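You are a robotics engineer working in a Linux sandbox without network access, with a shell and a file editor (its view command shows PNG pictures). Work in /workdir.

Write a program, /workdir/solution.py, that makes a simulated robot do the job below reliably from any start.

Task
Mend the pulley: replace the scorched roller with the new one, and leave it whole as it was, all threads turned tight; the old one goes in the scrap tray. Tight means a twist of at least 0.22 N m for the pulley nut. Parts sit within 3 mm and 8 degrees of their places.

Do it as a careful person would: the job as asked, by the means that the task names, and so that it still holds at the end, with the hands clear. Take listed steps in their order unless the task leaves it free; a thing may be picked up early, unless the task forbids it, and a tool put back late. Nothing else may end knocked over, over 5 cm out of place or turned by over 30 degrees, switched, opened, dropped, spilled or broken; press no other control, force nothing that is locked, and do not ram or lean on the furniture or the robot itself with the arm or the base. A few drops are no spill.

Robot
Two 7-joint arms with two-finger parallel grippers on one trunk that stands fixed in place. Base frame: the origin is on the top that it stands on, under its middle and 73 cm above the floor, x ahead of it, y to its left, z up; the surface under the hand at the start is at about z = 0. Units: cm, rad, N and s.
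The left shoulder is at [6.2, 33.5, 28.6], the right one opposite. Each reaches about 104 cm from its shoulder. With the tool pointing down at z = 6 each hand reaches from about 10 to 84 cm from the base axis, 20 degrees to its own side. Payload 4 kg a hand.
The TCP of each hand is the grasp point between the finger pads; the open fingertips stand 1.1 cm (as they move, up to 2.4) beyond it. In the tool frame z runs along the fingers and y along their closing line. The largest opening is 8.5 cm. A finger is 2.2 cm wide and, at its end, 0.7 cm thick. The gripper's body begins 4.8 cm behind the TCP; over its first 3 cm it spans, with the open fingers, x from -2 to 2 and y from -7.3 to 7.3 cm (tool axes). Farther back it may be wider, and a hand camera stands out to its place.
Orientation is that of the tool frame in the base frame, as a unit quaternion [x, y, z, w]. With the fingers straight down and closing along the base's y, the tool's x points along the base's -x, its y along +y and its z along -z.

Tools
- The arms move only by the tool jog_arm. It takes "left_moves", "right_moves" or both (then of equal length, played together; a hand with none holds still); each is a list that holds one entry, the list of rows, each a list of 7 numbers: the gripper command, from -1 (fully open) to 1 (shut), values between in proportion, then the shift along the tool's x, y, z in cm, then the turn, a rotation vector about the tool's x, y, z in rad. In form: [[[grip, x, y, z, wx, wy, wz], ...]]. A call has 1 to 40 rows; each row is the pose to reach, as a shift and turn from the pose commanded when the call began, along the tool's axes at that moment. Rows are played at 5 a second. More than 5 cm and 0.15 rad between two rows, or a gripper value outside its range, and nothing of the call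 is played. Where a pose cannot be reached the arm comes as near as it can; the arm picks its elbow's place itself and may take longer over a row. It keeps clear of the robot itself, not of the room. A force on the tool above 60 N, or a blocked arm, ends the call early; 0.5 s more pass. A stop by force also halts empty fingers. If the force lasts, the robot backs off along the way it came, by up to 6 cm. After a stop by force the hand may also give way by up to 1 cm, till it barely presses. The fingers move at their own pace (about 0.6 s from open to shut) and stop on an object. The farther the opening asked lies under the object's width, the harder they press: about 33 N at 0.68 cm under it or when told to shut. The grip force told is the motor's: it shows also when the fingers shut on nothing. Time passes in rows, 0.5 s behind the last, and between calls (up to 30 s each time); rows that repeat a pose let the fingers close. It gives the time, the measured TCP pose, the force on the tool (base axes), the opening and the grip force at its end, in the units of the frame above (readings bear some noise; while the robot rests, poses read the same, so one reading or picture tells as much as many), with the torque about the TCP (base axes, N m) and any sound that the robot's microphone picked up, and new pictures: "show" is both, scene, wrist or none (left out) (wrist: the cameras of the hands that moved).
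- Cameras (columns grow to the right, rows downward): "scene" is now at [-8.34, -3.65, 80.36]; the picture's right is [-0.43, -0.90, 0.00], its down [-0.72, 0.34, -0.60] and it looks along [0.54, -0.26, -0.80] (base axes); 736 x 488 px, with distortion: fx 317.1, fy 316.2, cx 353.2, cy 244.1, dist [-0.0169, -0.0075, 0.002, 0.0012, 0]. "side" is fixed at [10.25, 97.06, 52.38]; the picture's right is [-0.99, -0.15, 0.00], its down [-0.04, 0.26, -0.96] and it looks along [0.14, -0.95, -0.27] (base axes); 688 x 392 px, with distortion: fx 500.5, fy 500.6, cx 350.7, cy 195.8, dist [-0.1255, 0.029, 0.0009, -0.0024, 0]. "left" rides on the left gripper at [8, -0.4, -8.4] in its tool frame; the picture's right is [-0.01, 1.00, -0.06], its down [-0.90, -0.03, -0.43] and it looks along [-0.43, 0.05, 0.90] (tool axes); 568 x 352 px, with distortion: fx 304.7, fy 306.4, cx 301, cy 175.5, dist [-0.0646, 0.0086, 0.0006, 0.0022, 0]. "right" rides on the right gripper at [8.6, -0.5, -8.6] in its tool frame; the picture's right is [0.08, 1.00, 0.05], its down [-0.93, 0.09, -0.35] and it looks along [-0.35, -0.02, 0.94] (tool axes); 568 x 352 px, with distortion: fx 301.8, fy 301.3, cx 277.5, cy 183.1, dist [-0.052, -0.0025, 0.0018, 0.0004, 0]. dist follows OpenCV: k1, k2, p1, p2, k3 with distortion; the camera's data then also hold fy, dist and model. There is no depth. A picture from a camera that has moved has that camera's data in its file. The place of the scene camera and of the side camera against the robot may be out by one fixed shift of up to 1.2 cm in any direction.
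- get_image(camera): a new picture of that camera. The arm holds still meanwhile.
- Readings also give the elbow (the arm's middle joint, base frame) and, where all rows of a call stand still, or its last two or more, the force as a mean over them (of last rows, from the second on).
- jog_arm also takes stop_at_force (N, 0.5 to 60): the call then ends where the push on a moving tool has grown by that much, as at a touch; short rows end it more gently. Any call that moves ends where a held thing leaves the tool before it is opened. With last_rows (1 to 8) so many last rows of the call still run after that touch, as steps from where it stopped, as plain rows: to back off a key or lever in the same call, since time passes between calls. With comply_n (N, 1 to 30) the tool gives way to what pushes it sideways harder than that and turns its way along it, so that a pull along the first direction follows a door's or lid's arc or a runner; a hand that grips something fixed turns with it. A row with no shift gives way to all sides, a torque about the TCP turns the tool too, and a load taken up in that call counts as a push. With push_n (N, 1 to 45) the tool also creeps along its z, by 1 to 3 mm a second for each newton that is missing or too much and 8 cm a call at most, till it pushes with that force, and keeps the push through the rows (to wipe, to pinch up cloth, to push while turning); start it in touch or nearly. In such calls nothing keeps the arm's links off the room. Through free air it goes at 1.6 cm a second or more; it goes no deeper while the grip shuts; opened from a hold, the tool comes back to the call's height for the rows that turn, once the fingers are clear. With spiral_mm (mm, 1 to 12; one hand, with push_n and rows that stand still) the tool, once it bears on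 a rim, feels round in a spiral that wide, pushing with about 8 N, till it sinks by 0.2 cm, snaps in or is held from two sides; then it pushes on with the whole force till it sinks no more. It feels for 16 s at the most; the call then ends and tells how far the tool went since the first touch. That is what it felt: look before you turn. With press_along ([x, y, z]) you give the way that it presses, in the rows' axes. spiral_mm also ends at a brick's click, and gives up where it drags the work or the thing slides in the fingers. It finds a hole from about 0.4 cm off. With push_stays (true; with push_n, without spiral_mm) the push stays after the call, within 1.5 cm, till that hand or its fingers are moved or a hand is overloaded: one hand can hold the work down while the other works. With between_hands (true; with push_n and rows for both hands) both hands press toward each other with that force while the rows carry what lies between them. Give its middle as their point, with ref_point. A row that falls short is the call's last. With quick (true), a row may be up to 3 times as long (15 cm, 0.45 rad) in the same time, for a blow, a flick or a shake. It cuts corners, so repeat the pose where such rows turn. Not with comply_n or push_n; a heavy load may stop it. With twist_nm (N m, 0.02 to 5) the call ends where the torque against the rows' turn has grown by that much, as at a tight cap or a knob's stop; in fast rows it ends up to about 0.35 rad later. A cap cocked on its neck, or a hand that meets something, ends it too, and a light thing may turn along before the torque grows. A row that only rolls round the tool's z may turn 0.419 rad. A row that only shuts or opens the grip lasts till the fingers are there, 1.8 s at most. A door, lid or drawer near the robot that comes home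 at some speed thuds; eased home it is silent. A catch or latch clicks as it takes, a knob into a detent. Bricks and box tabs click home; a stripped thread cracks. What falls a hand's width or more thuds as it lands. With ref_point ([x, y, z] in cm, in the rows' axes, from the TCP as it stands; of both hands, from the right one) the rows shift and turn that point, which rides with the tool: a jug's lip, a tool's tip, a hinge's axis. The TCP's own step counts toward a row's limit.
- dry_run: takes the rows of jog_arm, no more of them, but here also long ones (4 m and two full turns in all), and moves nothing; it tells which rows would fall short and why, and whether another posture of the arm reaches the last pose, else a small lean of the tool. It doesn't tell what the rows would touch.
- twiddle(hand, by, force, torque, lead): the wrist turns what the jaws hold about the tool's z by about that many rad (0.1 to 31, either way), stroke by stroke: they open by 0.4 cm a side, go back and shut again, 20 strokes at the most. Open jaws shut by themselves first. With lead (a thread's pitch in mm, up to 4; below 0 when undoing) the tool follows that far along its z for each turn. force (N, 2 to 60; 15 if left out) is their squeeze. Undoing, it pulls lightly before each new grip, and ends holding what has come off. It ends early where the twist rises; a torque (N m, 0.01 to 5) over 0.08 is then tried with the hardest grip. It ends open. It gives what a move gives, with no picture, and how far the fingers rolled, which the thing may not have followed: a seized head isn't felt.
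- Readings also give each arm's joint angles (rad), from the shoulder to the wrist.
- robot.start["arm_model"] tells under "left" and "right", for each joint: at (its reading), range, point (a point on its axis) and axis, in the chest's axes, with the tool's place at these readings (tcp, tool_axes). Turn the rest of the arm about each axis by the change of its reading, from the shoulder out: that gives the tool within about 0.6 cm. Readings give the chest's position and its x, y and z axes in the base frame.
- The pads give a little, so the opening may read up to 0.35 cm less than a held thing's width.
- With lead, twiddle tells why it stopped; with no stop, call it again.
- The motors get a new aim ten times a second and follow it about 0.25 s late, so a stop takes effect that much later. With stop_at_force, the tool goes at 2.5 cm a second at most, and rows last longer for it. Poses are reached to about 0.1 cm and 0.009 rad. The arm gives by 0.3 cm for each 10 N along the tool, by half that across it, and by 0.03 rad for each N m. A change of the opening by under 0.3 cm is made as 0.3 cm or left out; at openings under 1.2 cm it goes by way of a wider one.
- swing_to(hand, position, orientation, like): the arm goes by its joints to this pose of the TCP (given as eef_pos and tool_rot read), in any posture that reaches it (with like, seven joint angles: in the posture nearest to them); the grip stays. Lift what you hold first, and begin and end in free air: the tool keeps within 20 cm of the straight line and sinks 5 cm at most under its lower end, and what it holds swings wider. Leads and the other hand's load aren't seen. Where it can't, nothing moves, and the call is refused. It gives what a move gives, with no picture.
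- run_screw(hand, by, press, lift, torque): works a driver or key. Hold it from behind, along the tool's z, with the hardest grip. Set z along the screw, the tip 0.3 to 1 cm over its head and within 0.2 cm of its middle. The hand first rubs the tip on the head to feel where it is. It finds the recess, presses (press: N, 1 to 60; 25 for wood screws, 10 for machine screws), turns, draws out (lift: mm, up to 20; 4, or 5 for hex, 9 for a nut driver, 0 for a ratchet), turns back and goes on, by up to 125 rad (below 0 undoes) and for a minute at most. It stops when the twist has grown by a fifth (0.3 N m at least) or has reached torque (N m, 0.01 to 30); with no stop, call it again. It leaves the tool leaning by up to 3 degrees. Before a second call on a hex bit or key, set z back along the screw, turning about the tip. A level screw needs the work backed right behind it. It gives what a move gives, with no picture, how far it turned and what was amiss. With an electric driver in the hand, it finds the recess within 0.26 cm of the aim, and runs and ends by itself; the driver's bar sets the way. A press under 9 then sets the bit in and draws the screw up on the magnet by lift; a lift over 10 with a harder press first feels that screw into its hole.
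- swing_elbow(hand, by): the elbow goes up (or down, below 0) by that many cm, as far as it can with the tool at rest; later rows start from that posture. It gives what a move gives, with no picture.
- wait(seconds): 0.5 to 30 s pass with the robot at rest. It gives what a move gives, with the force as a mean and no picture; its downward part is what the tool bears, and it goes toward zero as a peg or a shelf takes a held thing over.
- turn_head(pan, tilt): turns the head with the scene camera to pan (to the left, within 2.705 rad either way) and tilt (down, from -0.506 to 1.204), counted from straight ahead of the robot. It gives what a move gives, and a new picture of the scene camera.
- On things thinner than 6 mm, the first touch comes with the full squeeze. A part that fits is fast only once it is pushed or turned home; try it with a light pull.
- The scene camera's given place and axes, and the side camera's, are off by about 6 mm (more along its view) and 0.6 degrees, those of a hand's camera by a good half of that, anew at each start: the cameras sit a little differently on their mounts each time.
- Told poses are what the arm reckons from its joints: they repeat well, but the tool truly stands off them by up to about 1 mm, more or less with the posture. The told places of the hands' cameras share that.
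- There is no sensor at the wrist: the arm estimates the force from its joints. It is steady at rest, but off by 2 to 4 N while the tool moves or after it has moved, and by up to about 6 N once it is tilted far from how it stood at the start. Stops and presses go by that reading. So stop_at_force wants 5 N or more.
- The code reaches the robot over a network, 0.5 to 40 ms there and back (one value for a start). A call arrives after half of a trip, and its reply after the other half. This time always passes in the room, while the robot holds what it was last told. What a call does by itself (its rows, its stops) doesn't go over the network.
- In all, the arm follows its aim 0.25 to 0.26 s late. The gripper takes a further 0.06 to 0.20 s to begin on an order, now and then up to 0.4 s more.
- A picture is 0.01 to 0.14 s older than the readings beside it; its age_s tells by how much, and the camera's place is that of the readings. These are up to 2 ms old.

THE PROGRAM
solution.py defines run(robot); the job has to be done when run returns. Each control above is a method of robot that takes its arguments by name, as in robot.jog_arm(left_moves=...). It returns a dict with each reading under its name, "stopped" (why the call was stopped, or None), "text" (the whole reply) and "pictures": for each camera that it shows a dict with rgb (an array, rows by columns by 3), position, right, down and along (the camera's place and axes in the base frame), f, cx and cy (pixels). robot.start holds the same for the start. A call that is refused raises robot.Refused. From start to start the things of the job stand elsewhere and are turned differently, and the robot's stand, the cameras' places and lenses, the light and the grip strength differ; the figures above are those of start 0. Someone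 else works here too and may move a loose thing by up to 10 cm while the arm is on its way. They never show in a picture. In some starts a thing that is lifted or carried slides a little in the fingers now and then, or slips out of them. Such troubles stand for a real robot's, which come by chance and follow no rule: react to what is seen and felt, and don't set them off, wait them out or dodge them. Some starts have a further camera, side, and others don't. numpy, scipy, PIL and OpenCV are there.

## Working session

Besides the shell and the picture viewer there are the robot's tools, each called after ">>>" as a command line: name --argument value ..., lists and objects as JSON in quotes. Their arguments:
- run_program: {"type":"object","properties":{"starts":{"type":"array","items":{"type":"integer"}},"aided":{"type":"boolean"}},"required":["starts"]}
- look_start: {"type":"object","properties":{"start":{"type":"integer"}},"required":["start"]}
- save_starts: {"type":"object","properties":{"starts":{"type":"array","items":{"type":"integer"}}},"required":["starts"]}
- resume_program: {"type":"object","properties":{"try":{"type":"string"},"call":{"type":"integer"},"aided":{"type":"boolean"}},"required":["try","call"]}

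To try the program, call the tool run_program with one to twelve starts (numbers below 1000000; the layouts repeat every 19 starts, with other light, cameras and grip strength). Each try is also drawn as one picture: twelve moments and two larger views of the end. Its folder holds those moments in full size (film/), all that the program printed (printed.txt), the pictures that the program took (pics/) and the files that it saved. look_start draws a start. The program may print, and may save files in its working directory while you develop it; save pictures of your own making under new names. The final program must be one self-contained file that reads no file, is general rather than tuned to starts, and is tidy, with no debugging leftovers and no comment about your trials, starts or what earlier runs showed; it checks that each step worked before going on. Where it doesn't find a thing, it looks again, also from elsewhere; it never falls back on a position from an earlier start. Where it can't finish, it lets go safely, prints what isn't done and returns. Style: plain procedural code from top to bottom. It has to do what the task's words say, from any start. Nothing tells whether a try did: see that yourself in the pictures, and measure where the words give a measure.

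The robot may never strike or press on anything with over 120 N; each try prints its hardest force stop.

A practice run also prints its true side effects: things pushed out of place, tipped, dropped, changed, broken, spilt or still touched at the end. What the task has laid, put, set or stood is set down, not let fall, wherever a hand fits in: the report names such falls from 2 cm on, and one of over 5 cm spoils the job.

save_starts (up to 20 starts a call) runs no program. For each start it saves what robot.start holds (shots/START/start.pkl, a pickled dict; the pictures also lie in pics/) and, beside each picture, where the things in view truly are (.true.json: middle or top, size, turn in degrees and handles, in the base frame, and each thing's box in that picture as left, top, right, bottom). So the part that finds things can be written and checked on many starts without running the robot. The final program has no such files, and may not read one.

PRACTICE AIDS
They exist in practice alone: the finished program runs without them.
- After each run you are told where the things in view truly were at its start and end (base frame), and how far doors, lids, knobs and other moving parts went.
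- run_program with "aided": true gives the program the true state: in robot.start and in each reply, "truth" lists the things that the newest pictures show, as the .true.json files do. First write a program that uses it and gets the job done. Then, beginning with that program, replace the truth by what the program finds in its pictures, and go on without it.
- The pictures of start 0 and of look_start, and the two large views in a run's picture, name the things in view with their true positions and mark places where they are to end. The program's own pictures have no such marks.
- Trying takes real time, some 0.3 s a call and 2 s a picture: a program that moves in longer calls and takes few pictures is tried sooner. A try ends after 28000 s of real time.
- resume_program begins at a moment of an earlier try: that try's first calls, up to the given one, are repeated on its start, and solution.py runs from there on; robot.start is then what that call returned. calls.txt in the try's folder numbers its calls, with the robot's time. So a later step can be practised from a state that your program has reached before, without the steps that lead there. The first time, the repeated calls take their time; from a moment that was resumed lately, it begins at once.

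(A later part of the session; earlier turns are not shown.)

```bash
cd /workdir && ls && wc -l src/*.py dev/*.py
```

```text
__pycache__
build.sh
dev
dims.py
exp.sh
mk.sh
pics
runs
sheet.py
shots
solution.py
src
src_v1
start0
summ.py
t1.py
t2.py
t3.py
tv.sh
v
  103 src/00_head.py
  206 src/10_motion.py
   84 src/20_cam.py
  170 src/30_find.py
   78 src/40_parts.py
  129 src/50_look.py
  117 src/55_search.py
  358 src/60_steps.py
   33 src/90_run.py
   92 dev/base.py
   20 dev/c1.py
   14 dev/cam.py
   20 dev/e1.py
   26 dev/e2.py
   14 dev/e3.py
   33 dev/e4.py
   31 dev/e5.py
   29 dev/e6.py
   34 dev/e7.py
   19 dev/lib.py
   11 dev/lint.py
   57 dev/mot.py
    8 dev/resume.py
    7 dev/sub.py
   16 dev/t1.py
   16 dev/t2.py
   14 dev/t3.py
   50 dev/trace.py
    7 dev/truth.py
    9 dev/x1.py
 1805 total
```

```bash
cd /workdir && cat src/00_head.py src/10_motion.py src/20_cam.py
```

```text
"""Mend the pulley: take its stack off the shaft, swap the scorched roller, and build it up again.

Lengths are in cm and angles in rad. A pose is [x, y, z, yaw, lean] of the point between the
fingertips. The pulley's measures are nominal ones; they are multiplied by job.scale, which is measured.
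"""
from collections import namedtuple
from types import SimpleNamespace

import cv2
import numpy as np
from scipy import ndimage
from scipy.optimize import least_squares, minimize
from scipy.spatial.transform import Rotation

TURN = 2 * np.pi
TIP = 2.38                  # nearly shut fingertips beyond the TCP
WIDEST = 8.5
NEAREST, FARTHEST = 25.0, 70.0      # reach from a shoulder with the fingers pointing down
WRIST_GAP = 0.3             # kept between the last joint and half a turn
WORK_ANGLE = TURN / 4       # the wrist's angle for work on the shaft
STROKE = TURN * 2 / 3
ANY_YAW = np.arange(0, TURN, TURN / 24)

# Spheres (x, y, z, radius) that stand for the hand and its camera, from the fingertips in the tool's axes.
HAND = np.array([(0, 2, -2.5, 1.2), (0, -2, -2.5, 1.2), (0, 3.8, -6, 1.7), (0, -3.8, -6, 1.7), (0, 5, -9, 1.8),
                 (0, -5, -9, 1.8), (0, 0, -13, 4.2), (0, 0, -20, 5), (0, 0, -28, 5.5), (8.3, 0, -12, 3.2)])

PULLEY_HEIGHT = 12.1        # from the board to the shaft's end; depths count down from that end
NOTCH_RADIUS, NOTCH_DEPTH, NOTCH_ANGLES = 5.2, 5.05, np.radians([30, 150, 270])
SEAT_RADIUS, SEAT_DEPTH, SEAT_OPENING = 3.6, 6.7, 1.9
ROLLER_RADIUS, ROLLER_LENGTH = 1.0, 1.5
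SHEAVE_RADIUS, POST_DEPTH = 6.25, 4.5
FOOT_HALF, FOOT_HEIGHT = 7.0, 1.2
TRAY_SIZE, TRAY_HEIGHT, TRAY_FLOOR = (9.7, 11.6), 2.3, 0.4
BOARD_THICKNESS = 1.2
PLATE_GUESS, SIZES = 8.0, np.arange(0.82, 1.22, 0.05)     # the plate's height and sizes to try before measuring
MAP_CELL = 0.25
PITCH, LEAD_IN = 0.15, 0.8  # the nut slides this far down the shaft before its thread takes
QUICK_STROKES = 7           # these leave the nut just short of its seat
TIGHT = 0.22                # N m
SQUEEZE = 42.0              # N; on the nut's flats this can pass on about twice that twist

# From the top down. depth: of the underside; width: where gripped; radius: the widest; hold: the fingertips'
# height over the underside; edges: radius, height and softness of the circles by which it is known.
Part = namedtuple("Part", "depth height width radius hold edges")
STACK = {
    "nut": Part(1.5, 1.2, 1.9, 1.25, 0.42, [(0.58, 1.2, 1.0), (1.25, 0.15, 1.0)]),
    "washer": Part(2.0, 0.5, 2.69, 1.35, 0.03, [(0.7, 0.5, 1.0), (1.35, 0.4, 1.0)]),
    "dog": Part(2.9, 0.9, 3.09, 1.56, 0.1, [(0.68, 0.8, 1.0), (1.48, 0.7, 2.0)]),
    "spacer": Part(3.9, 1.0, 2.38, 1.2, 0.15, [(0.7, 0.9, 1.0), (1.2, 0.8, 1.0)]),
    "plate": Part(5.5, 1.6, 3.38, 5.88, 0.6, []),
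}

job = SimpleNamespace()


class Failed(Exception):
    """A step did not work."""


class Dropped(Failed):
    """The held thing has left the fingers."""


# ---------------------------------------------------------------- geometry

def unit(angle):
    return np.stack([np.cos(angle), np.sin(angle)], -1)


def wrap(angle, period=TURN):
    return (angle + period / 2) % period - period / 2


def apart(a, b):
    """Distance as seen from above."""
    return np.linalg.norm(np.asarray(a, float)[..., :2] - np.asarray(b, float)[..., :2], axis=-1)


def tool_axes(yaw, lean=0.0):
    """At yaw 0 the camera is on the robot's side of the fingers; a lean raises it over them."""
    return Rotation.from_euler("ZY", [yaw, np.pi + lean]).as_matrix()


def shoulder(hand=None):
    return np.array(job.robot.start["arm_model"][hand or job.arm.name]["point"][0][:2])


def bearing(place):
    d = np.asarray(place[:2]) - shoulder()
    return np.arctan2(d[1], d[0])


def wrist_angle(place, yaw):
    """Yaw counted from the arm's direction: the last joint's ends lie near 0 and a whole turn."""
    return (yaw - bearing(place)) % TURN


def reach_margin(place, hand=None):
    r = apart(place, shoulder(hand))
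    return np.minimum(r - NEAREST, FARTHEST - r)


# ---------------------------------------------------------------- moving

def reading(name):
    return job.now[f"{job.arm.name}_{name}"]


def measured_tcp():
    return np.array(reading("eef_pos")), Rotation.from_quat(reading("tool_rot")).as_matrix()


def measured():
    place, axes = measured_tcp()
    return np.r_[place + TIP * axes[:, 2], np.arctan2(-axes[0, 1], axes[1, 1]), np.arcsin(axes[2, 0])]


def forget_aim():
    """Rows count from the commanded pose, which is not told: take it anew from the measured one."""
    job.arm.aim, job.arm.goal, job.arm.aim_samples = measured_tcp(), measured(), 1


def refine_aim():
    """After a move through free air, average what is left between the aim and the reading."""
    arm = job.arm
    arm.aim_samples += 1
    gain = max(1 / arm.aim_samples, 0.2)
    (place, axes), (seen_place, seen_axes) = arm.aim, measured_tcp()
    error = Rotation.from_matrix(seen_axes @ axes.T).as_rotvec()
    arm.aim = place + gain * (seen_place - place), Rotation.from_rotvec(gain * error).as_matrix() @ axes


def use_arm(name):
    if name not in job.arms:
        job.arm = job.arms[name] = SimpleNamespace(name=name, width=WIDEST, held=None, camera_fix=np.zeros(6))
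        forget_aim()
        place, axes = measured_tcp()
        shot = job.robot.start["pictures"].get(name) or job.robot.get_image(camera=name)["pictures"][name]
        job.arm.camera_mount = axes.T @ (shot["position"] - place) - [0, 0, TIP]
    job.arm = job.arms[name]


def poses_through(goals, step, turn):
    """Poses along straight lines through the goals; the hand turns the way that its wrist allows."""
    poses, last = [], job.arm.goal
    for goal in goals:
        goal = np.r_[goal, 0.0][:5]
        wrist = wrist_angle(last, last[3]), wrist_angle(goal, goal[3])
        for count in range(max(1, int(np.ceil(np.linalg.norm((goal - last)[:3]) / step - 1e-6))), 200):
            line = np.linspace(last, goal, count + 1)
            line[:, 3] = np.linspace(*wrist, count + 1) + [bearing(pose) for pose in line]
            if np.linalg.norm(np.diff(line[:, 3:], axis=0), axis=1).max() <= turn:
                break
        poses += list(line[1:])
        last = goal
    return poses


def rows_for(poses):
    place, axes = job.arm.aim
    grip = float(np.clip(1 - 2 * job.arm.width / WIDEST, -1, 1))
    rows = []
    for pose in poses:
        to = tool_axes(*pose[3:])
        shift = axes.T @ (pose[:3] - TIP * to[:, 2] - place)
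        rows.append([grip, *shift.tolist(), *Rotation.from_matrix(axes.T @ to).as_rotvec().tolist()])
    return rows


def aim_at(pose):
    axes = tool_axes(*pose[3:])
    job.arm.goal, job.arm.aim = pose, (pose[:3] - TIP * axes[:, 2], axes)


def jog(rows, **options):
    """Play rows; raises if the held thing is gone or the arm was kept from its way."""
    arm = job.arm
    job.now = job.robot.jog_arm(**{f"{arm.name}_moves": [rows]}, **options)
    why = job.now["stopped"] or ""
    if arm.held and ("held thing" in why or reading("grasp_force") < 5):
        name, arm.held = arm.held, None
        forget_aim()
        job.places[name] = arm.goal[:3].copy()
        job.astray.add(name)
        raise Dropped(f"the {name} slipped out of the fingers")
    if "held thing" in why:
        forget_aim()
    if "out of reach" in job.now["text"] or "limit" in why or "blocked" in why:
        forget_aim()
        raise Failed(why or "a pose is out of reach")
    return why


def move(*goals, width=None, step=4.4, turn=0.135, hold=0, touch=None, free=True):
    """Go through the goals. With touch (N), stop at such a push, and tell whether there was one."""
    if width is not None:
        job.arm.width = width
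    poses = poses_through(goals, step, turn)
    poses += [poses[-1]] * hold
    for first in range(0, len(poses), 40):
        part, origin = poses[first:first + 40], job.arm.goal
        if jog(rows_for(part), **({"stop_at_force": touch} if touch else {})):
            line = (part[-1] - origin)[:3]
            share = (measured() - origin)[:3] @ line / max(line @ line, 1e-6)
            aim_at(np.r_[origin[:3] + share * line, part[-1][3:]])
            return True
        aim_at(part[-1])
    if free and not touch:
        refine_aim()
    return False


def at_height(z):
    pose = job.arm.goal.copy()
    pose[2] = z
    return pose


def feel_down(lowest, step=0.2, force=6):
    """Lower until something is really in the way; gives the fingertips' height there, or None."""
    for _ in range(6):
        if not move(at_height(lowest), step=step, touch=force) and measured()[2] < lowest + 0.15:
            return None
        height = measured()[2]
        move(at_height(height - 0.25), hold=1, free=False)
        if measured()[2] > height - 0.1:
            return measured()[2]
    return measured()[2]


def jaws(width):
    """Set the opening, and give it once the fingers have come to rest."""
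    job.arm.width = width
    for _ in range(3):
        jog([rows_for([job.arm.goal])[0][:1] + [0.0] * 6])
        if abs(reading("opening") - width) < 0.32 or reading("grasp_force") > 15:
            break
    return reading("opening")


def roll(angle, rise=0.0, rate=0.41, pull=0.0, **options):
    """Turn the hand about the vertical, anticlockwise from above; then, maybe, pull upward."""
    count = int(np.ceil(abs(angle) / rate))
    grip = rows_for([job.arm.goal])[0][0]
    rows = [[grip, 0.0, 0.0, -rise * s, 0.0, 0.0, -angle * s] for s in (np.arange(1, count + 1) / count).tolist()]
    if pull:
        rows += [[grip, 0.0, 0.0, -rise - pull, 0.0, 0.0, -angle]] * 2
    pose = job.arm.goal
    stopped = jog([[float(value) for value in row] for row in rows], **options)
    if stopped:
        turned = wrist_angle(pose, measured()[3]) - wrist_angle(pose, pose[3])
        aim_at(pose + [0, 0, rise * turned / angle, turned, 0])
        job.arm.aim_samples = 0
    else:
        aim_at(pose + [0, 0, rise + pull, angle, 0])
    return bool(stopped)


def swing(pose):
    """Go by the joints to a pose high in the air, with the elbow up."""
    axes, side = tool_axes(*pose[3:]), 1 if job.arm.name == "right" else -1
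    like = [side * bearing(pose), 0.4, 0, 1.5, 0, 1.3, side * (wrist_angle(pose, pose[3]) - np.pi)]
    job.now = job.robot.swing_to(hand=job.arm.name, position=(pose[:3] - TIP * axes[:, 2]).tolist(),
                                 orientation=Rotation.from_matrix(axes).as_quat().tolist(),
                                 like=[float(angle) for angle in like])
    forget_aim()


def posture_is_good():
    joints, pose = reading("joint angles"), measured()
    side = 1 if job.arm.name == "right" else -1
    upright = side * (wrist_angle(pose, pose[3]) - np.pi)
    return abs(joints[2]) < 0.9 and abs(joints[4]) < 0.45 and abs(joints[6] - upright) < 0.7


def go_aloft(pose):
    """Reach a pose above everything on the bench, setting the arm's posture right if need be."""
    if posture_is_good():
        try:
            move(at_height(max(job.arm.goal[2], 22.0)), pose)
            return
        except Failed:
            pass
    if job.arm.goal[2] < 22:
        move(at_height(24.0))
    swing(pose)


def rest_arm():
    """Take the hand up and to its own side."""
    side = np.sign(shoulder()[1])
    place = shoulder() + 34 * unit(0.65 * side)
    if job.arm.goal[2] < 25:
        move(at_height(32.0))
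    pose = job.arm.goal
    rest = np.r_[place, 38.0, pose[3] + bearing(place) - bearing(pose), 0.0]
    try:
        move(rest)
    except Failed:
        swing(np.r_[rest[:3], bearing(place) + side, 0.0])


def camera_over(place, height, yaw, lean, back=0.0):
    """The pose that has the hand's camera at this height, over the place or somewhat back from it."""
    camera = np.r_[np.asarray(place[:2]) - back * unit(yaw), height]
    return np.r_[camera - tool_axes(yaw, lean) @ job.arm.camera_mount, yaw, lean]


# ---------------------------------------------------------------- pictures

def picture(camera=None):
    name = camera or job.arm.name
    shot = dict(job.robot.get_image(camera=name)["pictures"][name])
    shot["fix"] = job.arms[name].camera_fix if name in job.arms else np.zeros(6)
    return shot


def camera_pose(shot):
    """The camera's place and axes, corrected by the shift and turn found for its mount."""
    axes = np.array([shot["right"], shot["down"], shot["along"]], float)
    fix = shot.get("fix", np.zeros(6))
    return shot["position"] + fix[:3] @ axes, Rotation.from_rotvec(fix[3:]).as_matrix() @ axes


def project(shot, points):
    place, axes = camera_pose(shot)
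    local = (np.asarray(points, float) - place) @ axes.T
    depth = np.maximum(local[..., 2], 1e-2)
    x, y = local[..., 0] / depth, local[..., 1] / depth
    k1, k2, p1, p2, k3 = shot.get("dist", np.zeros(5))
    r2 = np.minimum(x * x + y * y, 3.0)
    gain = 1 + r2 * (k1 + r2 * (k2 + r2 * k3)) + 2 * (p1 * np.clip(y, -2, 2) + p2 * np.clip(x, -2, 2))
    return np.stack([shot["f"] * (x * gain + p2 * r2) + shot["cx"],
                     shot.get("fy", shot["f"]) * (y * gain + p1 * r2) + shot["cy"]], -1)


def along_sight(shot, points, z):
    """Where the camera's lines of sight through the points meet the level z."""
    place = camera_pose(shot)[0]
    rays = np.asarray(points, float) - place
    return place + rays * ((z - place[2]) / rays[..., 2])[..., None]


def colours(shot, points):
    """Colours (0 to 1) seen at a table of points; black outside the picture."""
    pixels = np.clip(project(shot, points), -9, 9999).astype(np.float32)
    return cv2.remap(shot["rgb"], pixels[..., 0], pixels[..., 1], cv2.INTER_LINEAR).astype(np.float32) / 255


def level(xy, z):
    xy = np.asarray(xy, float)
    return np.concatenate([xy, np.broadcast_to(np.asarray(z, float), xy.shape[:-1])[..., None]], -1)


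def grid(centre, z, half, cell):
    steps = np.arange(-int(half / cell), int(half / cell) + 1) * cell
    return level(np.stack(np.meshgrid(steps + centre[0], steps + centre[1], indexing="ij"), -1), z)


def blur(image, sigma):
    return cv2.GaussianBlur(image.astype(np.float32), (0, 0), sigma)


def disc(size):
    return cv2.getStructuringElement(cv2.MORPH_ELLIPSE, (size, size))


def ring_mean(image, cell, inner, outer):
    radius = apart(grid((0, 0), 0, outer + cell, cell), (0, 0))
    ring = ((radius >= inner) & (radius <= outer)).astype(np.float32)
    return cv2.filter2D(image.astype(np.float32), -1, ring / ring.sum(), borderType=cv2.BORDER_CONSTANT)


def peaks(score, points, count, gap):
    """The best places of a score, at least gap apart, as (score, point)."""
    score, found = score.copy(), []
    for _ in range(count):
        index = np.unravel_index(score.argmax(), score.shape)
        found.append((float(score[index]), points[index].copy()))
        score[apart(points, points[index]) < gap] = -np.inf
    return found


def polish(score, guess, steps):
    """The nearby values with the highest score."""
    simplex = np.asarray(guess, float) + np.vstack([np.zeros(len(steps)), np.diag(steps)])
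    options = {"initial_simplex": simplex, "xatol": 0.002, "fatol": 1e-4, "maxfev": 400}
    return minimize(lambda values: -score(values), simplex[0], method="Nelder-Mead", options=options).x


# ---------------------------------------------------------------- finding things in a picture
```

```bash
cd /workdir && cat src/30_find.py src/40_parts.py
```

```text
def at_notches(spin, size, spots=(NOTCH_RADIUS,)):
    """The same spots (outward + 1j * sideways) at each of the plate's three notches, from its middle."""
    turned = size * np.outer(np.exp(1j * (spin + NOTCH_ANGLES)), spots)
    return np.stack([turned.real, turned.imag], -1)


def notch_contrasts(shot, fit, z):
    """How much brighter it is just outside each notch's liner than just inside."""
    offsets = np.array([[-0.24], [-0.14], [-0.06], [0.06], [0.14], [0.24]])
    side = np.linspace(4.8, 5.6, 5) + 1j * (0.8 + offsets)
    outline = np.hstack([4.6 - offsets + 1j * np.linspace(-0.6, 0.6, 7), side, side.conj()])
    seen = colours(shot, level(fit[:2] + at_notches(*fit[2:], outline), z)).max(-1).reshape(3, 2, 3, -1)
    return ((seen[:, 1].mean(1) - seen[:, 0].mean(1)) / (seen.max((1, 2)) + 0.02)).mean(1)


def fit_plate(shot, near, z, reach, sizes):
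    """The plate with its face at height z, by its dark notch liners: (contrast, [x, y, spin, size])."""
    cell, rim = 0.2, 40
    points = grid(near, z, reach + rim * cell, cell)
    light = np.log(blur(colours(shot, points).max(-1), 1) + 0.05)
    count, guesses = len(points) - 2 * rim, []
    for size in sizes:
        for spin in np.arange(0, TURN / 3, 0.04):
            spots = at_notches(spin, size, [4.15, 5.1 - 1.25j, 5.1 + 1.25j, 4.85, 5.1 - 0.5j, 5.1 + 0.5j])
            seen = np.array([[light[i:i + count, j:j + count] for i, j in notch]
                             for notch in rim + np.rint(spots / cell).astype(int)])
            steps = np.minimum(seen[:, :3] - seen[:, 3:], 0.8)
            score = steps.min((0, 1)) + steps.mean((0, 1))
            i, j = np.unravel_index(score.argmax(), score.shape)
            guesses.append((score[i, j], *points[rim + i, rim + j, :2], spin, size))

    def contrast(fit):
        return notch_contrasts(shot, fit, z).mean()

    guess = max((guess[1:] for guess in sorted(guesses)[-30:]), key=contrast)
    fit = polish(contrast, guess, [0.15, 0.15, 0.03, 0.025])
    return float(notch_contrasts(shot, fit, z).min()), fit


def fit_pulley(views, top=None, scale=None):
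    """The pulley's centre, top, turn and scale from several views; also finds the error of the camera's mount."""
    spin = views[0][1][2]
    pixels = [project(shot, level(fit[:2] + at_notches(spin + wrap(fit[2] - spin, TURN / 3), fit[3]), z))
              for shot, fit, z in views]

    def errors(p):
        marks = level(p[:2] + at_notches(p[3], p[4]), p[2] - NOTCH_DEPTH * p[4])
        seen = [(project(dict(view[0], fix=p[5:]), marks) - at).ravel() / 0.5 for view, at in zip(views, pixels)]
        height = (p[2] - PULLEY_HEIGHT * p[4] - 1) / 1.5 if top is None else (p[2] - top) / 0.03
        size = (p[4] - 1) / 0.1 if scale is None else (p[4] - scale) / 0.005
        return np.r_[np.concatenate(seen), height, size, p[5:8] / 0.35, p[8:] / 0.006]

    result = least_squares(errors, np.r_[views[-1][1][:2], PULLEY_HEIGHT + 1, spin, 1.0, np.zeros(6)])
    if np.abs(result.fun).max() > 8:
        raise Failed("the views of the pulley do not agree")
    job.arm.camera_fix = result.x[5:]
    return result.x[:2], *result.x[2:5]


def tint(image):
    """Colour without brightness: red against green, and blue against green."""
    light = np.log(np.asarray(image) + 0.04)
    return light[..., ::2] - light[..., 1:2]


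def opened(mask, size):
    return cv2.morphologyEx(mask.astype(np.uint8), cv2.MORPH_OPEN, disc(size)) > 0


def regions(mask, smallest):
    labels, _ = ndimage.label(mask)
    sizes = np.bincount(labels.ravel())[1:]
    return [labels == 1 + index for index in np.argsort(-sizes) if sizes[index] >= smallest]


def hull(mask):
    corners = cv2.convexHull(cv2.findNonZero(mask.astype(np.uint8)))
    return cv2.fillConvexPoly(np.zeros(mask.shape, np.uint8), corners, 1) > 0


def room(mask):
    """For each cell of the bench map, how far it is to the nearest one outside the mask."""
    return ndimage.distance_transform_edt(np.pad(mask, 1))[1:-1, 1:-1] * MAP_CELL


def on_map(layer, places):
    index = np.rint((np.asarray(places)[..., :2] - job.bench.points[0, 0, :2]) / MAP_CELL).astype(int)
    index = np.clip(index, 0, len(layer) - 1)
    return layer[index[..., 0], index[..., 1]]


def board_colour(shot):
    ring = job.centre + np.arange(10.5, 13, 0.5)[:, None, None] * unit(np.arange(0, TURN, 0.05))
    seen = colours(shot, level(ring, job.board)).reshape(-1, 3)
    return np.median(seen[seen.max(1) > 0.15], axis=0)


def fit_tray(shot):
    """The corners of the red tray's rim, or None."""
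    points = grid(job.centre, job.board + TRAY_HEIGHT, 45, MAP_CELL)
    image = blur(colours(shot, points), 0.7)
    redness = (tint(image) - tint(job.arm.board_colour)) @ [1, 0.4]
    redness[(image[..., 0] < 0.15) | (image[..., 0] < 1.4 * image[..., 1:].max(-1))] = 0
    found = []
    for limit in (0.25, 0.35, 0.5, 0.65):
        for region in regions(redness > limit, 300):
            body = opened(ndimage.binary_fill_holes(region), 13)
            if body.any():
                box = cv2.minAreaRect(points[body][:, :2].astype(np.float32))
                misfit = np.abs(np.sort(box[1]) - TRAY_SIZE).max()
                gaps = 1 - body.sum() * MAP_CELL ** 2 / np.prod(box[1])
                if misfit < 2.2 and gaps < 0.15:
                    found.append((misfit + 10 * gaps + apart(box[0], job.centre) / 10, cv2.boxPoints(box)))
    return min(found, key=lambda entry: entry[0])[1].astype(float) if found else None


def in_tray(points):
    """How far inside the tray's rim the points lie."""
    middle, sides = job.tray.mean(0), np.diff(job.tray[:3], axis=0)
    lengths = np.linalg.norm(sides, axis=1)
    return (lengths / 2 - np.abs((np.asarray(points)[..., :2] - middle) @ sides.T) / lengths).min(-1)


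def map_bench(shot):
    """From a view from above: where board and table are bare, and how far off other things stand."""
    points = grid(job.centre, job.board, 48, MAP_CELL)
    image = blur(colours(shot, points), 0.7)
    light = np.log(image + 0.08)
    slope = np.hypot(*np.gradient(light, axis=(0, 1)))
    smooth = (slope.max(-1) < 0.045) & (slope.mean(-1) < 0.03) & (image.max(-1) > 0.1)
    patches = [(region, tint(np.median(image[region], axis=0))) for region in regions(opened(smooth, 7), 150)]

    def patches_like(shade, touching):
        chosen = [region for region, own in patches if np.linalg.norm(own - shade) < 0.17 and (region & touching).any()]
        return np.any(chosen, axis=0) & (np.linalg.norm(tint(image) - shade, axis=-1) < 0.35)

    away = apart(points, job.centre)
    brown = patches_like(tint(job.arm.board_colour), (away > 10) & (away < 16))
    board = hull(brown | (away < 7))
    beside = np.abs(room(~board) - 3) < 1
    green = next((own for region, own in patches if (region & beside).any()), np.full(2, np.inf))
    table = patches_like(green, beside)
    low = (room(~board) < 2) | table | (in_tray(points) > -2.5)
    job.bench = SimpleNamespace(points=points, board=room(~board) < 0.6, bare=room(brown | table),
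                                clear=room(~opened(~low, 5)))


def radius_of(name):
    return job.scale * (STACK[name].radius if name in STACK else ROLLER_RADIUS)


def choose_parking():
    """A bare place within reach for each part, on the board if there is room."""
    bench = job.bench
    away = apart(bench.points, job.centre)
    general = np.minimum.reduce([reach_margin(bench.points) - 1, bench.clear - 8, away - 13.3,
                                 -in_tray(bench.points) - 5, bench.points[..., 0] - 14])
    liking = np.where(bench.board, 0.3, 0.1 * np.minimum(bench.clear - 13, 0)) - 0.01 * away
    job.parking = {}
    for name in ("plate", "washer", "nut", "dog", "spacer", "new roller"):
        radius = radius_of(name)
        margin = np.minimum(general, bench.bare - max(radius + 0.5, 3.0))
        for other, place in job.parking.items():
            margin = np.minimum(margin, apart(bench.points, place) - radius - radius_of(other) - 3)
        (_, place), = peaks(np.minimum(margin, 0.7) + liking, bench.points, 1, 1)
        if on_map(margin, place) < -1:
            raise Failed(f"there is no room to lay the {name} down")
        job.parking[name] = place[:2]


def roller_likeness(image, name):
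    """How orange, or for the old roller how dark, the colours are against the board."""
    board = job.arm.board_colour
    if name == "old roller":
        return np.clip(1 - image.max(-1) / (0.75 * board.max()), 0, 0.5)
    red, green, blue = np.moveaxis(image, -1, 0)
    yellowness = (green - blue) / np.maximum(red - blue, 0.02)
    return np.clip((tint(image) - tint(board)) @ [1, -0.5], 0, 0.6) * np.clip((yellowness - 0.18) / 0.1, 0, 1)


def roller_outline(shot, middle, axis):
    """Evenly spaced pixels on a roller's outline, and the outward directions there."""
    across = np.cross(axis, [0.6, 0, 0.8])
    across /= np.linalg.norm(across)
    rim = ROLLER_RADIUS * unit(np.linspace(0, TURN, 32, endpoint=False)) @ [across, np.cross(axis, across)]
    ends = [middle + job.scale * (rim + end * ROLLER_LENGTH * axis) for end in (-0.5, 0.5)]
    corners = cv2.convexHull(project(shot, np.vstack(ends)).astype(np.float32))[:, 0] @ [1, 1j]
    corners = np.r_[corners, corners[0]]
    way = np.r_[0, np.cumsum(np.abs(np.diff(corners)))]
    pixels = np.interp(np.linspace(0, way[-1], 96, endpoint=False), way, corners)
    outward = -1j * (np.roll(pixels, -1) - np.roll(pixels, 1))
    return pixels, outward / np.abs(outward)


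def fit_roller(shot, name, near):
    """A roller close to a point: how well it fits, its middle, whether it stands, and its axis' direction."""
    likeness = blur(roller_likeness(blur(shot["rgb"], 0.7) / 255, name), 0.5)
    offsets = shot["f"] / np.linalg.norm(near - shot["position"]) * np.array([[-0.2], [-0.08], [0.08], [0.2]])

    def contrast(fit):
        axis = np.r_[unit(fit[2]), 0] if len(fit) > 2 else np.array([0, 0, 1.0])
        pixels, outward = roller_outline(shot, np.r_[fit[:2], near[2]], axis)
        spots = pixels + offsets * outward
        seen = ndimage.map_coordinates(likeness, [spots.imag, spots.real], order=1, mode="nearest")
        return np.mean((seen[:2].mean(0) - seen[2:].mean(0)) / (seen.max(0) + 0.1))

    fits = [polish(contrast, [*near[:2], yaw], [0.2, 0.2, 0.3]) for yaw in np.arange(0, np.pi, np.pi / 5)]
    fit = max(fits + [polish(contrast, near[:2], [0.2, 0.2])], key=contrast)
    return SimpleNamespace(score=contrast(fit), place=np.r_[fit[:2], near[2]], stands=len(fit) == 2, yaw=fit[-1])


def roller_candidates(shot, name, near, reach):
    cell = 0.15
    points = grid(near, near[2], reach + 2.5, cell)
    likeness = roller_likeness(blur(colours(shot, points), 0.7), name).astype(np.float32)
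    narrow = likeness - cv2.morphologyEx(likeness, cv2.MORPH_OPEN, disc(23))
    score = ring_mean(narrow, cell, 0, 0.9) - ring_mean(narrow, cell, 1.5, 2.2)
    return [point for value, point in peaks(score * unclaimed(points, name), points, 3, 2) if value > 0.06]


def unclaimed(points, name):
    """Leaves out the places where the other loose parts are known to lie."""
    free = np.ones(points.shape[:-1], bool)
    for other, place in job.places.items():
        if other != name and other not in job.astray:
            free &= apart(points, place) > radius_of(other) + 0.4
    return free


def fit_ring(shot, name, near, reach):
    """Where a small part of the stack may lie flat at the height of near, by its round edges: [(score, place)]."""
    cell, rim = 0.1, 20
    points = grid(near, near[2], reach + rim * cell, cell)
    count, scores = len(points) - 2 * rim, []
    for radius, height, softness in STACK[name].edges:
        image = blur(np.log(colours(shot, points + [0, 0, height * job.scale]) + 0.08), softness)
        slope = np.stack(np.gradient(image, axis=(0, 1)), -1) * softness
        strength = np.linalg.norm(slope, axis=(-2, -1)) + 0.03
        score = np.zeros((count, count))
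        for way in unit(np.linspace(0, np.pi, 16, endpoint=False)):
            facing = np.linalg.norm(slope @ way, axis=-1) - np.linalg.norm(slope @ [-way[1], way[0]], axis=-1)
            for i, j in rim + np.rint(np.outer([-1, 1], way) * radius * job.scale / cell).astype(int):
                score += (facing / strength)[i:i + count, j:j + count] / 32
        scores.append(score)
    points = points[rim:-rim, rim:-rim]
    return peaks((np.mean(scores, 0) + np.min(scores, 0)) / 2 * unclaimed(points, name), points, 4, 2)
```

```bash
cd /workdir && cat src/50_look.py src/55_search.py
```

```text
# ---------------------------------------------------------------- choosing poses and looking

def floor_at(place):
    """The height of what a small thing would lie on there."""
    offset = np.asarray(place[:2]) - job.centre
    if np.linalg.norm(offset) < SHEAVE_RADIUS * job.scale:
        return job.top - job.scale * (SEAT_DEPTH if "plate" in job.places else NOTCH_DEPTH)
    if np.abs(unit(job.spin + np.array([0, TURN / 4])) @ offset).max() < FOOT_HALF * job.scale:
        return job.board + FOOT_HEIGHT * job.scale
    if in_tray(place) > 0:
        return job.board + TRAY_FLOOR
    return job.board - (0 if on_map(job.bench.board, place) else BOARD_THICKNESS)


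def crowding(pose):
    """A cost that grows as the hand comes near things, or the arm near its limits."""
    spots, radii = pose[:3] + HAND[:, :3] @ tool_axes(*pose[3:]).T, HAND[:, 3]
    away = apart(spots, job.centre)
    cost = 0.3 * np.sum(np.maximum(radii + 1 - on_map(job.bench.clear, spots), 0)[spots[:, 2] - radii < 26] ** 2)
    for beside, top in ((away - SHEAVE_RADIUS * job.scale, job.top - POST_DEPTH * job.scale),
                        (away - 1.6, job.top), (np.abs(in_tray(spots)), job.board + TRAY_HEIGHT)):
        gaps = np.hypot(np.maximum(beside, 0), np.maximum(spots[:, 2] - top, 0)) - radii
        cost += 10 * np.sum(np.maximum(1 - gaps, 0) ** 2)
    wrist = pose[:3] - 25 * tool_axes(*pose[3:])[:, 2]
    cost += min(reach_margin(wrist), 0) ** 2
    cost += 20 * max(abs(wrist_angle(pose, pose[3]) - np.pi) - 2.1, 0) ** 2
    return cost


def best_pose(poses):
    now = wrist_angle(job.arm.goal, job.arm.goal[3])
    return min(poses, key=lambda pose: crowding(pose) + 0.3 * abs(wrist_angle(pose, pose[3]) - now) + abs(pose[4]))


def travel(pose, **options):
    """Go to a pose by way of a height that clears the pulley."""
    pose = np.r_[pose, 0.0][:5]
    here, height = job.arm.goal, job.top + 3
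    over = [at_height(height)] if here[2] < height - 0.6 else []
    over += [np.r_[pose[:2], height, pose[3:]]] if pose[2] < height - 0.6 else []
    move(*[goal for goal in over for _ in range(2)], pose, **options)


def look_down(place, height=0.0):
    """A picture from over a place, with the fingers higher than the pulley."""
    height += job.top + 15
    travel(best_pose([camera_over(place, height, yaw, 0.25, 2) for yaw in ANY_YAW]))
    return picture()


def backed_off(pose, distance):
    return np.r_[pose[:3] - distance * tool_axes(*pose[3:])[:, 2], pose[3:]]


def go_near(pose, **options):
    """Go straight to a pose close by if that way is free, else by way of the safe height."""
    way = poses_through([pose], 2, 0.3)
    if apart(pose, job.arm.goal) < 3 and max(map(crowding, way)) < max(crowding(way[0]), crowding(way[-1])) + 1:
        move(pose, **options)
    else:
        travel(pose, **options)


def find_pulley():
    """Choose the hand, and get a view from above with the pulley in its middle."""
    contrast, fit = fit_plate(job.robot.start["pictures"]["scene"], (38, 0), PLATE_GUESS, 38, SIZES)
    hand = "left" if reach_margin(fit, "left") > 2 or contrast < 0.2 else "right"
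    use_arm("right" if hand == "left" else "left")
    rest_arm()
    use_arm(hand)
    places = [fit[:2]] * (contrast > 0.2) + [shoulder() + 42 * unit(-np.sign(shoulder()[1]) * a) for a in (0.9, 0.4, 1.2)]
    for _ in range(8):
        place = places.pop(0)
        side = np.sign(shoulder()[1])
        go_aloft(camera_over(place, 48, side * max(0, side * bearing(place) + 0.7), 0.25, 4))
        shot = picture()
        contrast, fit = fit_plate(shot, place, PLATE_GUESS, 24, SIZES)
        if contrast > 0.28 and apart(fit, place) < 6:
            return shot, fit, PLATE_GUESS
        places = [fit[:2]] * (contrast > 0.28) + places + [place]
    raise Failed("the pulley is not to be seen")


def survey():
    """Measure the pulley by sight and touch; find the tray and room to lay the parts down."""
    views = [find_pulley()]
    place = views[0][1][:2]
    for turn in (np.pi + WORK_ANGLE, WORK_ANGLE):
        move([*place, 18.0, bearing(place) + turn])
        shot = picture()
        contrast, fit = fit_plate(shot, place, PLATE_GUESS, 3, SIZES)
        if contrast < 0.28:
            raise Failed("the pulley is not where it was")
        views.append((shot, fit, PLATE_GUESS))
    job.centre, job.top, job.spin, job.scale = fit_pulley(views)

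    move([*job.centre, job.top + 2.5, work_yaw()], width=0.0, hold=3)
    move(at_height(job.top + 1.0))
    top = feel_down(job.top - 1.5)
    if top is None:
        raise Failed("the shaft is not where it was seen")
    move(at_height(top + 1))
    job.arm.strength, job.views = reading("grasp_force") + 10, views
    job.centre, job.top, job.spin, job.scale = fit_pulley(views, top)
    job.board = job.top - PULLEY_HEIGHT * job.scale

    overview = dict(views[0][0], fix=job.arm.camera_fix)
    job.arm.board_colour = board_colour(overview)
    job.tray = fit_tray(overview)
    if job.tray is None:
        raise Failed("the scrap tray is not to be seen")
    map_bench(overview)
    choose_parking()
    job.overview = overview
    note("survey", job.centre, job.top, np.degrees(job.spin), job.scale, job.arm.camera_fix[:3], *job.parking.values())


def refine_scale():
    """The widths felt of the round parts give the scale better than the pictures did."""
    felt = sum(job.widths.values()) / sum(STACK[name].width for name in job.widths)
    job.scale = fit_pulley(job.views, job.top, felt)[-1]
    job.board = job.top - PULLEY_HEIGHT * job.scale
    note("scale", felt * 100, job.scale * 100, job.arm.camera_fix[:3])


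def work_yaw():
    return bearing(job.centre) + WORK_ANGLE


def onto_floor(shot, point, above):
    """Follow the line of sight through a point down to where it is that far above what lies beneath."""
    for z in np.arange(job.top - 3, job.board - 2, -0.1):
        place = along_sight(shot, point, z + above)
        if z <= floor_at(place):
            return np.r_[place[:2], floor_at(place) + above]


def candidates(shot, name, spot):
    """Places in a picture where a loose thing may be, the likeliest first."""
    if name == "plate":
        contrast, fit = fit_plate(shot, spot, job.board, 25, job.scale * np.array([0.96, 1.0, 1.04]))
        return [np.r_[fit[:2], floor_at(fit)]] * (contrast > 0.2)
    found = []
    for near, reach in ((np.r_[spot[:2], job.board], 24), (np.r_[job.centre, floor_at(job.centre)], 6)):
        if name in STACK:
            found += [(score, onto_floor(shot, place, 0)) for score, place in fit_ring(shot, name, near, reach)
                      if score > 0.4 and abs(floor_at(place) - near[2]) < 3]
        else:
            for place in roller_candidates(shot, name, near + [0, 0, radius_of(name)], reach):
                score = fit_roller(shot, name, place).score
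                if score > 0.2 and abs(floor_at(place) - near[2]) < 3:
                    found.append((score, onto_floor(shot, place, radius_of(name))))
    return [place for _, place in sorted(found, key=lambda entry: -entry[0])
            if on_map(job.bench.clear, place) > 0 and reach_margin(place) > -4][:3]


def search(name):
    """Gives places to examine: where the thing was left, then what is seen from there and from all round."""
    last = job.places[name]
    if name not in job.astray:
        yield last
    around = [job.centre + 18 * unit(angle) for angle in (-1.7, 1.7)]
    for spot, height in [(last, 6), (job.centre, 15)] + [(spot, 15) for spot in around]:
        spot = within_reach(spot, 5)
        yield from candidates(look_down(spot, height), name, spot)


def within_reach(place, margin):
    return shoulder() + np.clip(apart(place, shoulder()), NEAREST + margin, FARTHEST - margin) * unit(bearing(place))


def locate_part(name):
    """Where a part of the stack lies, and for the plate how it is turned."""
    for place in search(name):
        shot, near = look_down(place), np.r_[place[:2], floor_at(place)]
        if name == "plate":
            face = near[2] + (STACK[name].depth - NOTCH_DEPTH) * job.scale
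            contrast, fit = fit_plate(shot, near, face, 2, [job.scale])
            note("plate", contrast, fit, np.degrees(fit[2]))
            if contrast > 0.28:
                return np.r_[fit[:2], near[2]], fit[2]
        else:
            score, seen = fit_ring(shot, name, near, 2)[0]
            note(name, score, seen)
            if score > 0.48:
                return seen, 0.0
    raise Failed(f"the {name} is nowhere to be seen")


def roller_grips(roller):
    """Poses that take a roller by its ends, and poses that take it across; one that stands has only those."""
    if roller.stands:
        return [], [np.r_[roller.place, yaw, -0.4] for yaw in ANY_YAW]
    return ([np.r_[roller.place, roller.yaw + side * TURN / 4, lean] for side in (-1, 1) for lean in (0, 0.2, 0.4)],
            [np.r_[roller.place - [0, 0, 0.45], roller.yaw + turn, 0.0] for turn in (0, np.pi)])


def locate_roller(name):
    """Find a roller and look at it from close by, from the side that it will be taken from."""
    for place in search(name):
        shot = look_down(place)
        nearby = roller_candidates(shot, name, place, 3)
        roller = fit_roller(shot, name, nearby[0]) if nearby else None
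        for look in range(3):
            note(name, roller)
            if roller is None or roller.score < 0.3:
                break
            ends, _ = roller_grips(roller)
            pose = best_pose(ends or [np.r_[roller.place, yaw, 0.0] for yaw in ANY_YAW])
            go_near(backed_off(pose, 4.5), width=ROLLER_LENGTH * job.scale + 1)
            shot = picture()
            nearby = roller_candidates(shot, name, np.r_[roller.place[:2], place[2]], 3)
            roller = fit_roller(shot, name, nearby[0]) if nearby else None
            if roller and roller.score > 0.45 and apart(roller.place, pose) < 1:
                if roller.stands or abs(wrap(roller.yaw - pose[3], np.pi)) > 1.3 or look == 2:
                    note(name, roller)
                    return roller
    raise Failed(f"the {name} is nowhere to be seen")


def seat_places():
    return level(job.centre + SEAT_RADIUS * job.scale * unit(job.spin + np.arange(6) * TURN / 6),
                 job.top - SEAT_DEPTH * job.scale)


def look_at_seats():
    """For each of the six seats: whether an orange roller is in it, and whether a dark one."""
    shot = look_down(job.centre)
    patches = np.array([colours(shot, grid(place, place[2] + 0.9, 0.5, 0.1)) for place in seat_places()])
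    orange = np.median(roller_likeness(patches, "new roller"), axis=(1, 2))
    light = np.median(patches.max(-1), axis=(1, 2))
    note("seats", orange, light)
    good = (orange > 0.4 * np.median(orange)) & (light > 0.6 * np.median(light)) & (np.median(orange) > 0.08)
    return good, light < 0.55 * np.median(light)


def locate_tray():
    for spot, height in ((job.tray.mean(0), 4), (job.tray.mean(0), 20), (job.centre, 20)):
        shot = look_down(within_reach(spot, 4), height)
        corners = fit_tray(shot)
        if corners is not None:
            job.tray = corners
            return shot
    raise Failed("the scrap tray is nowhere to be seen")
```

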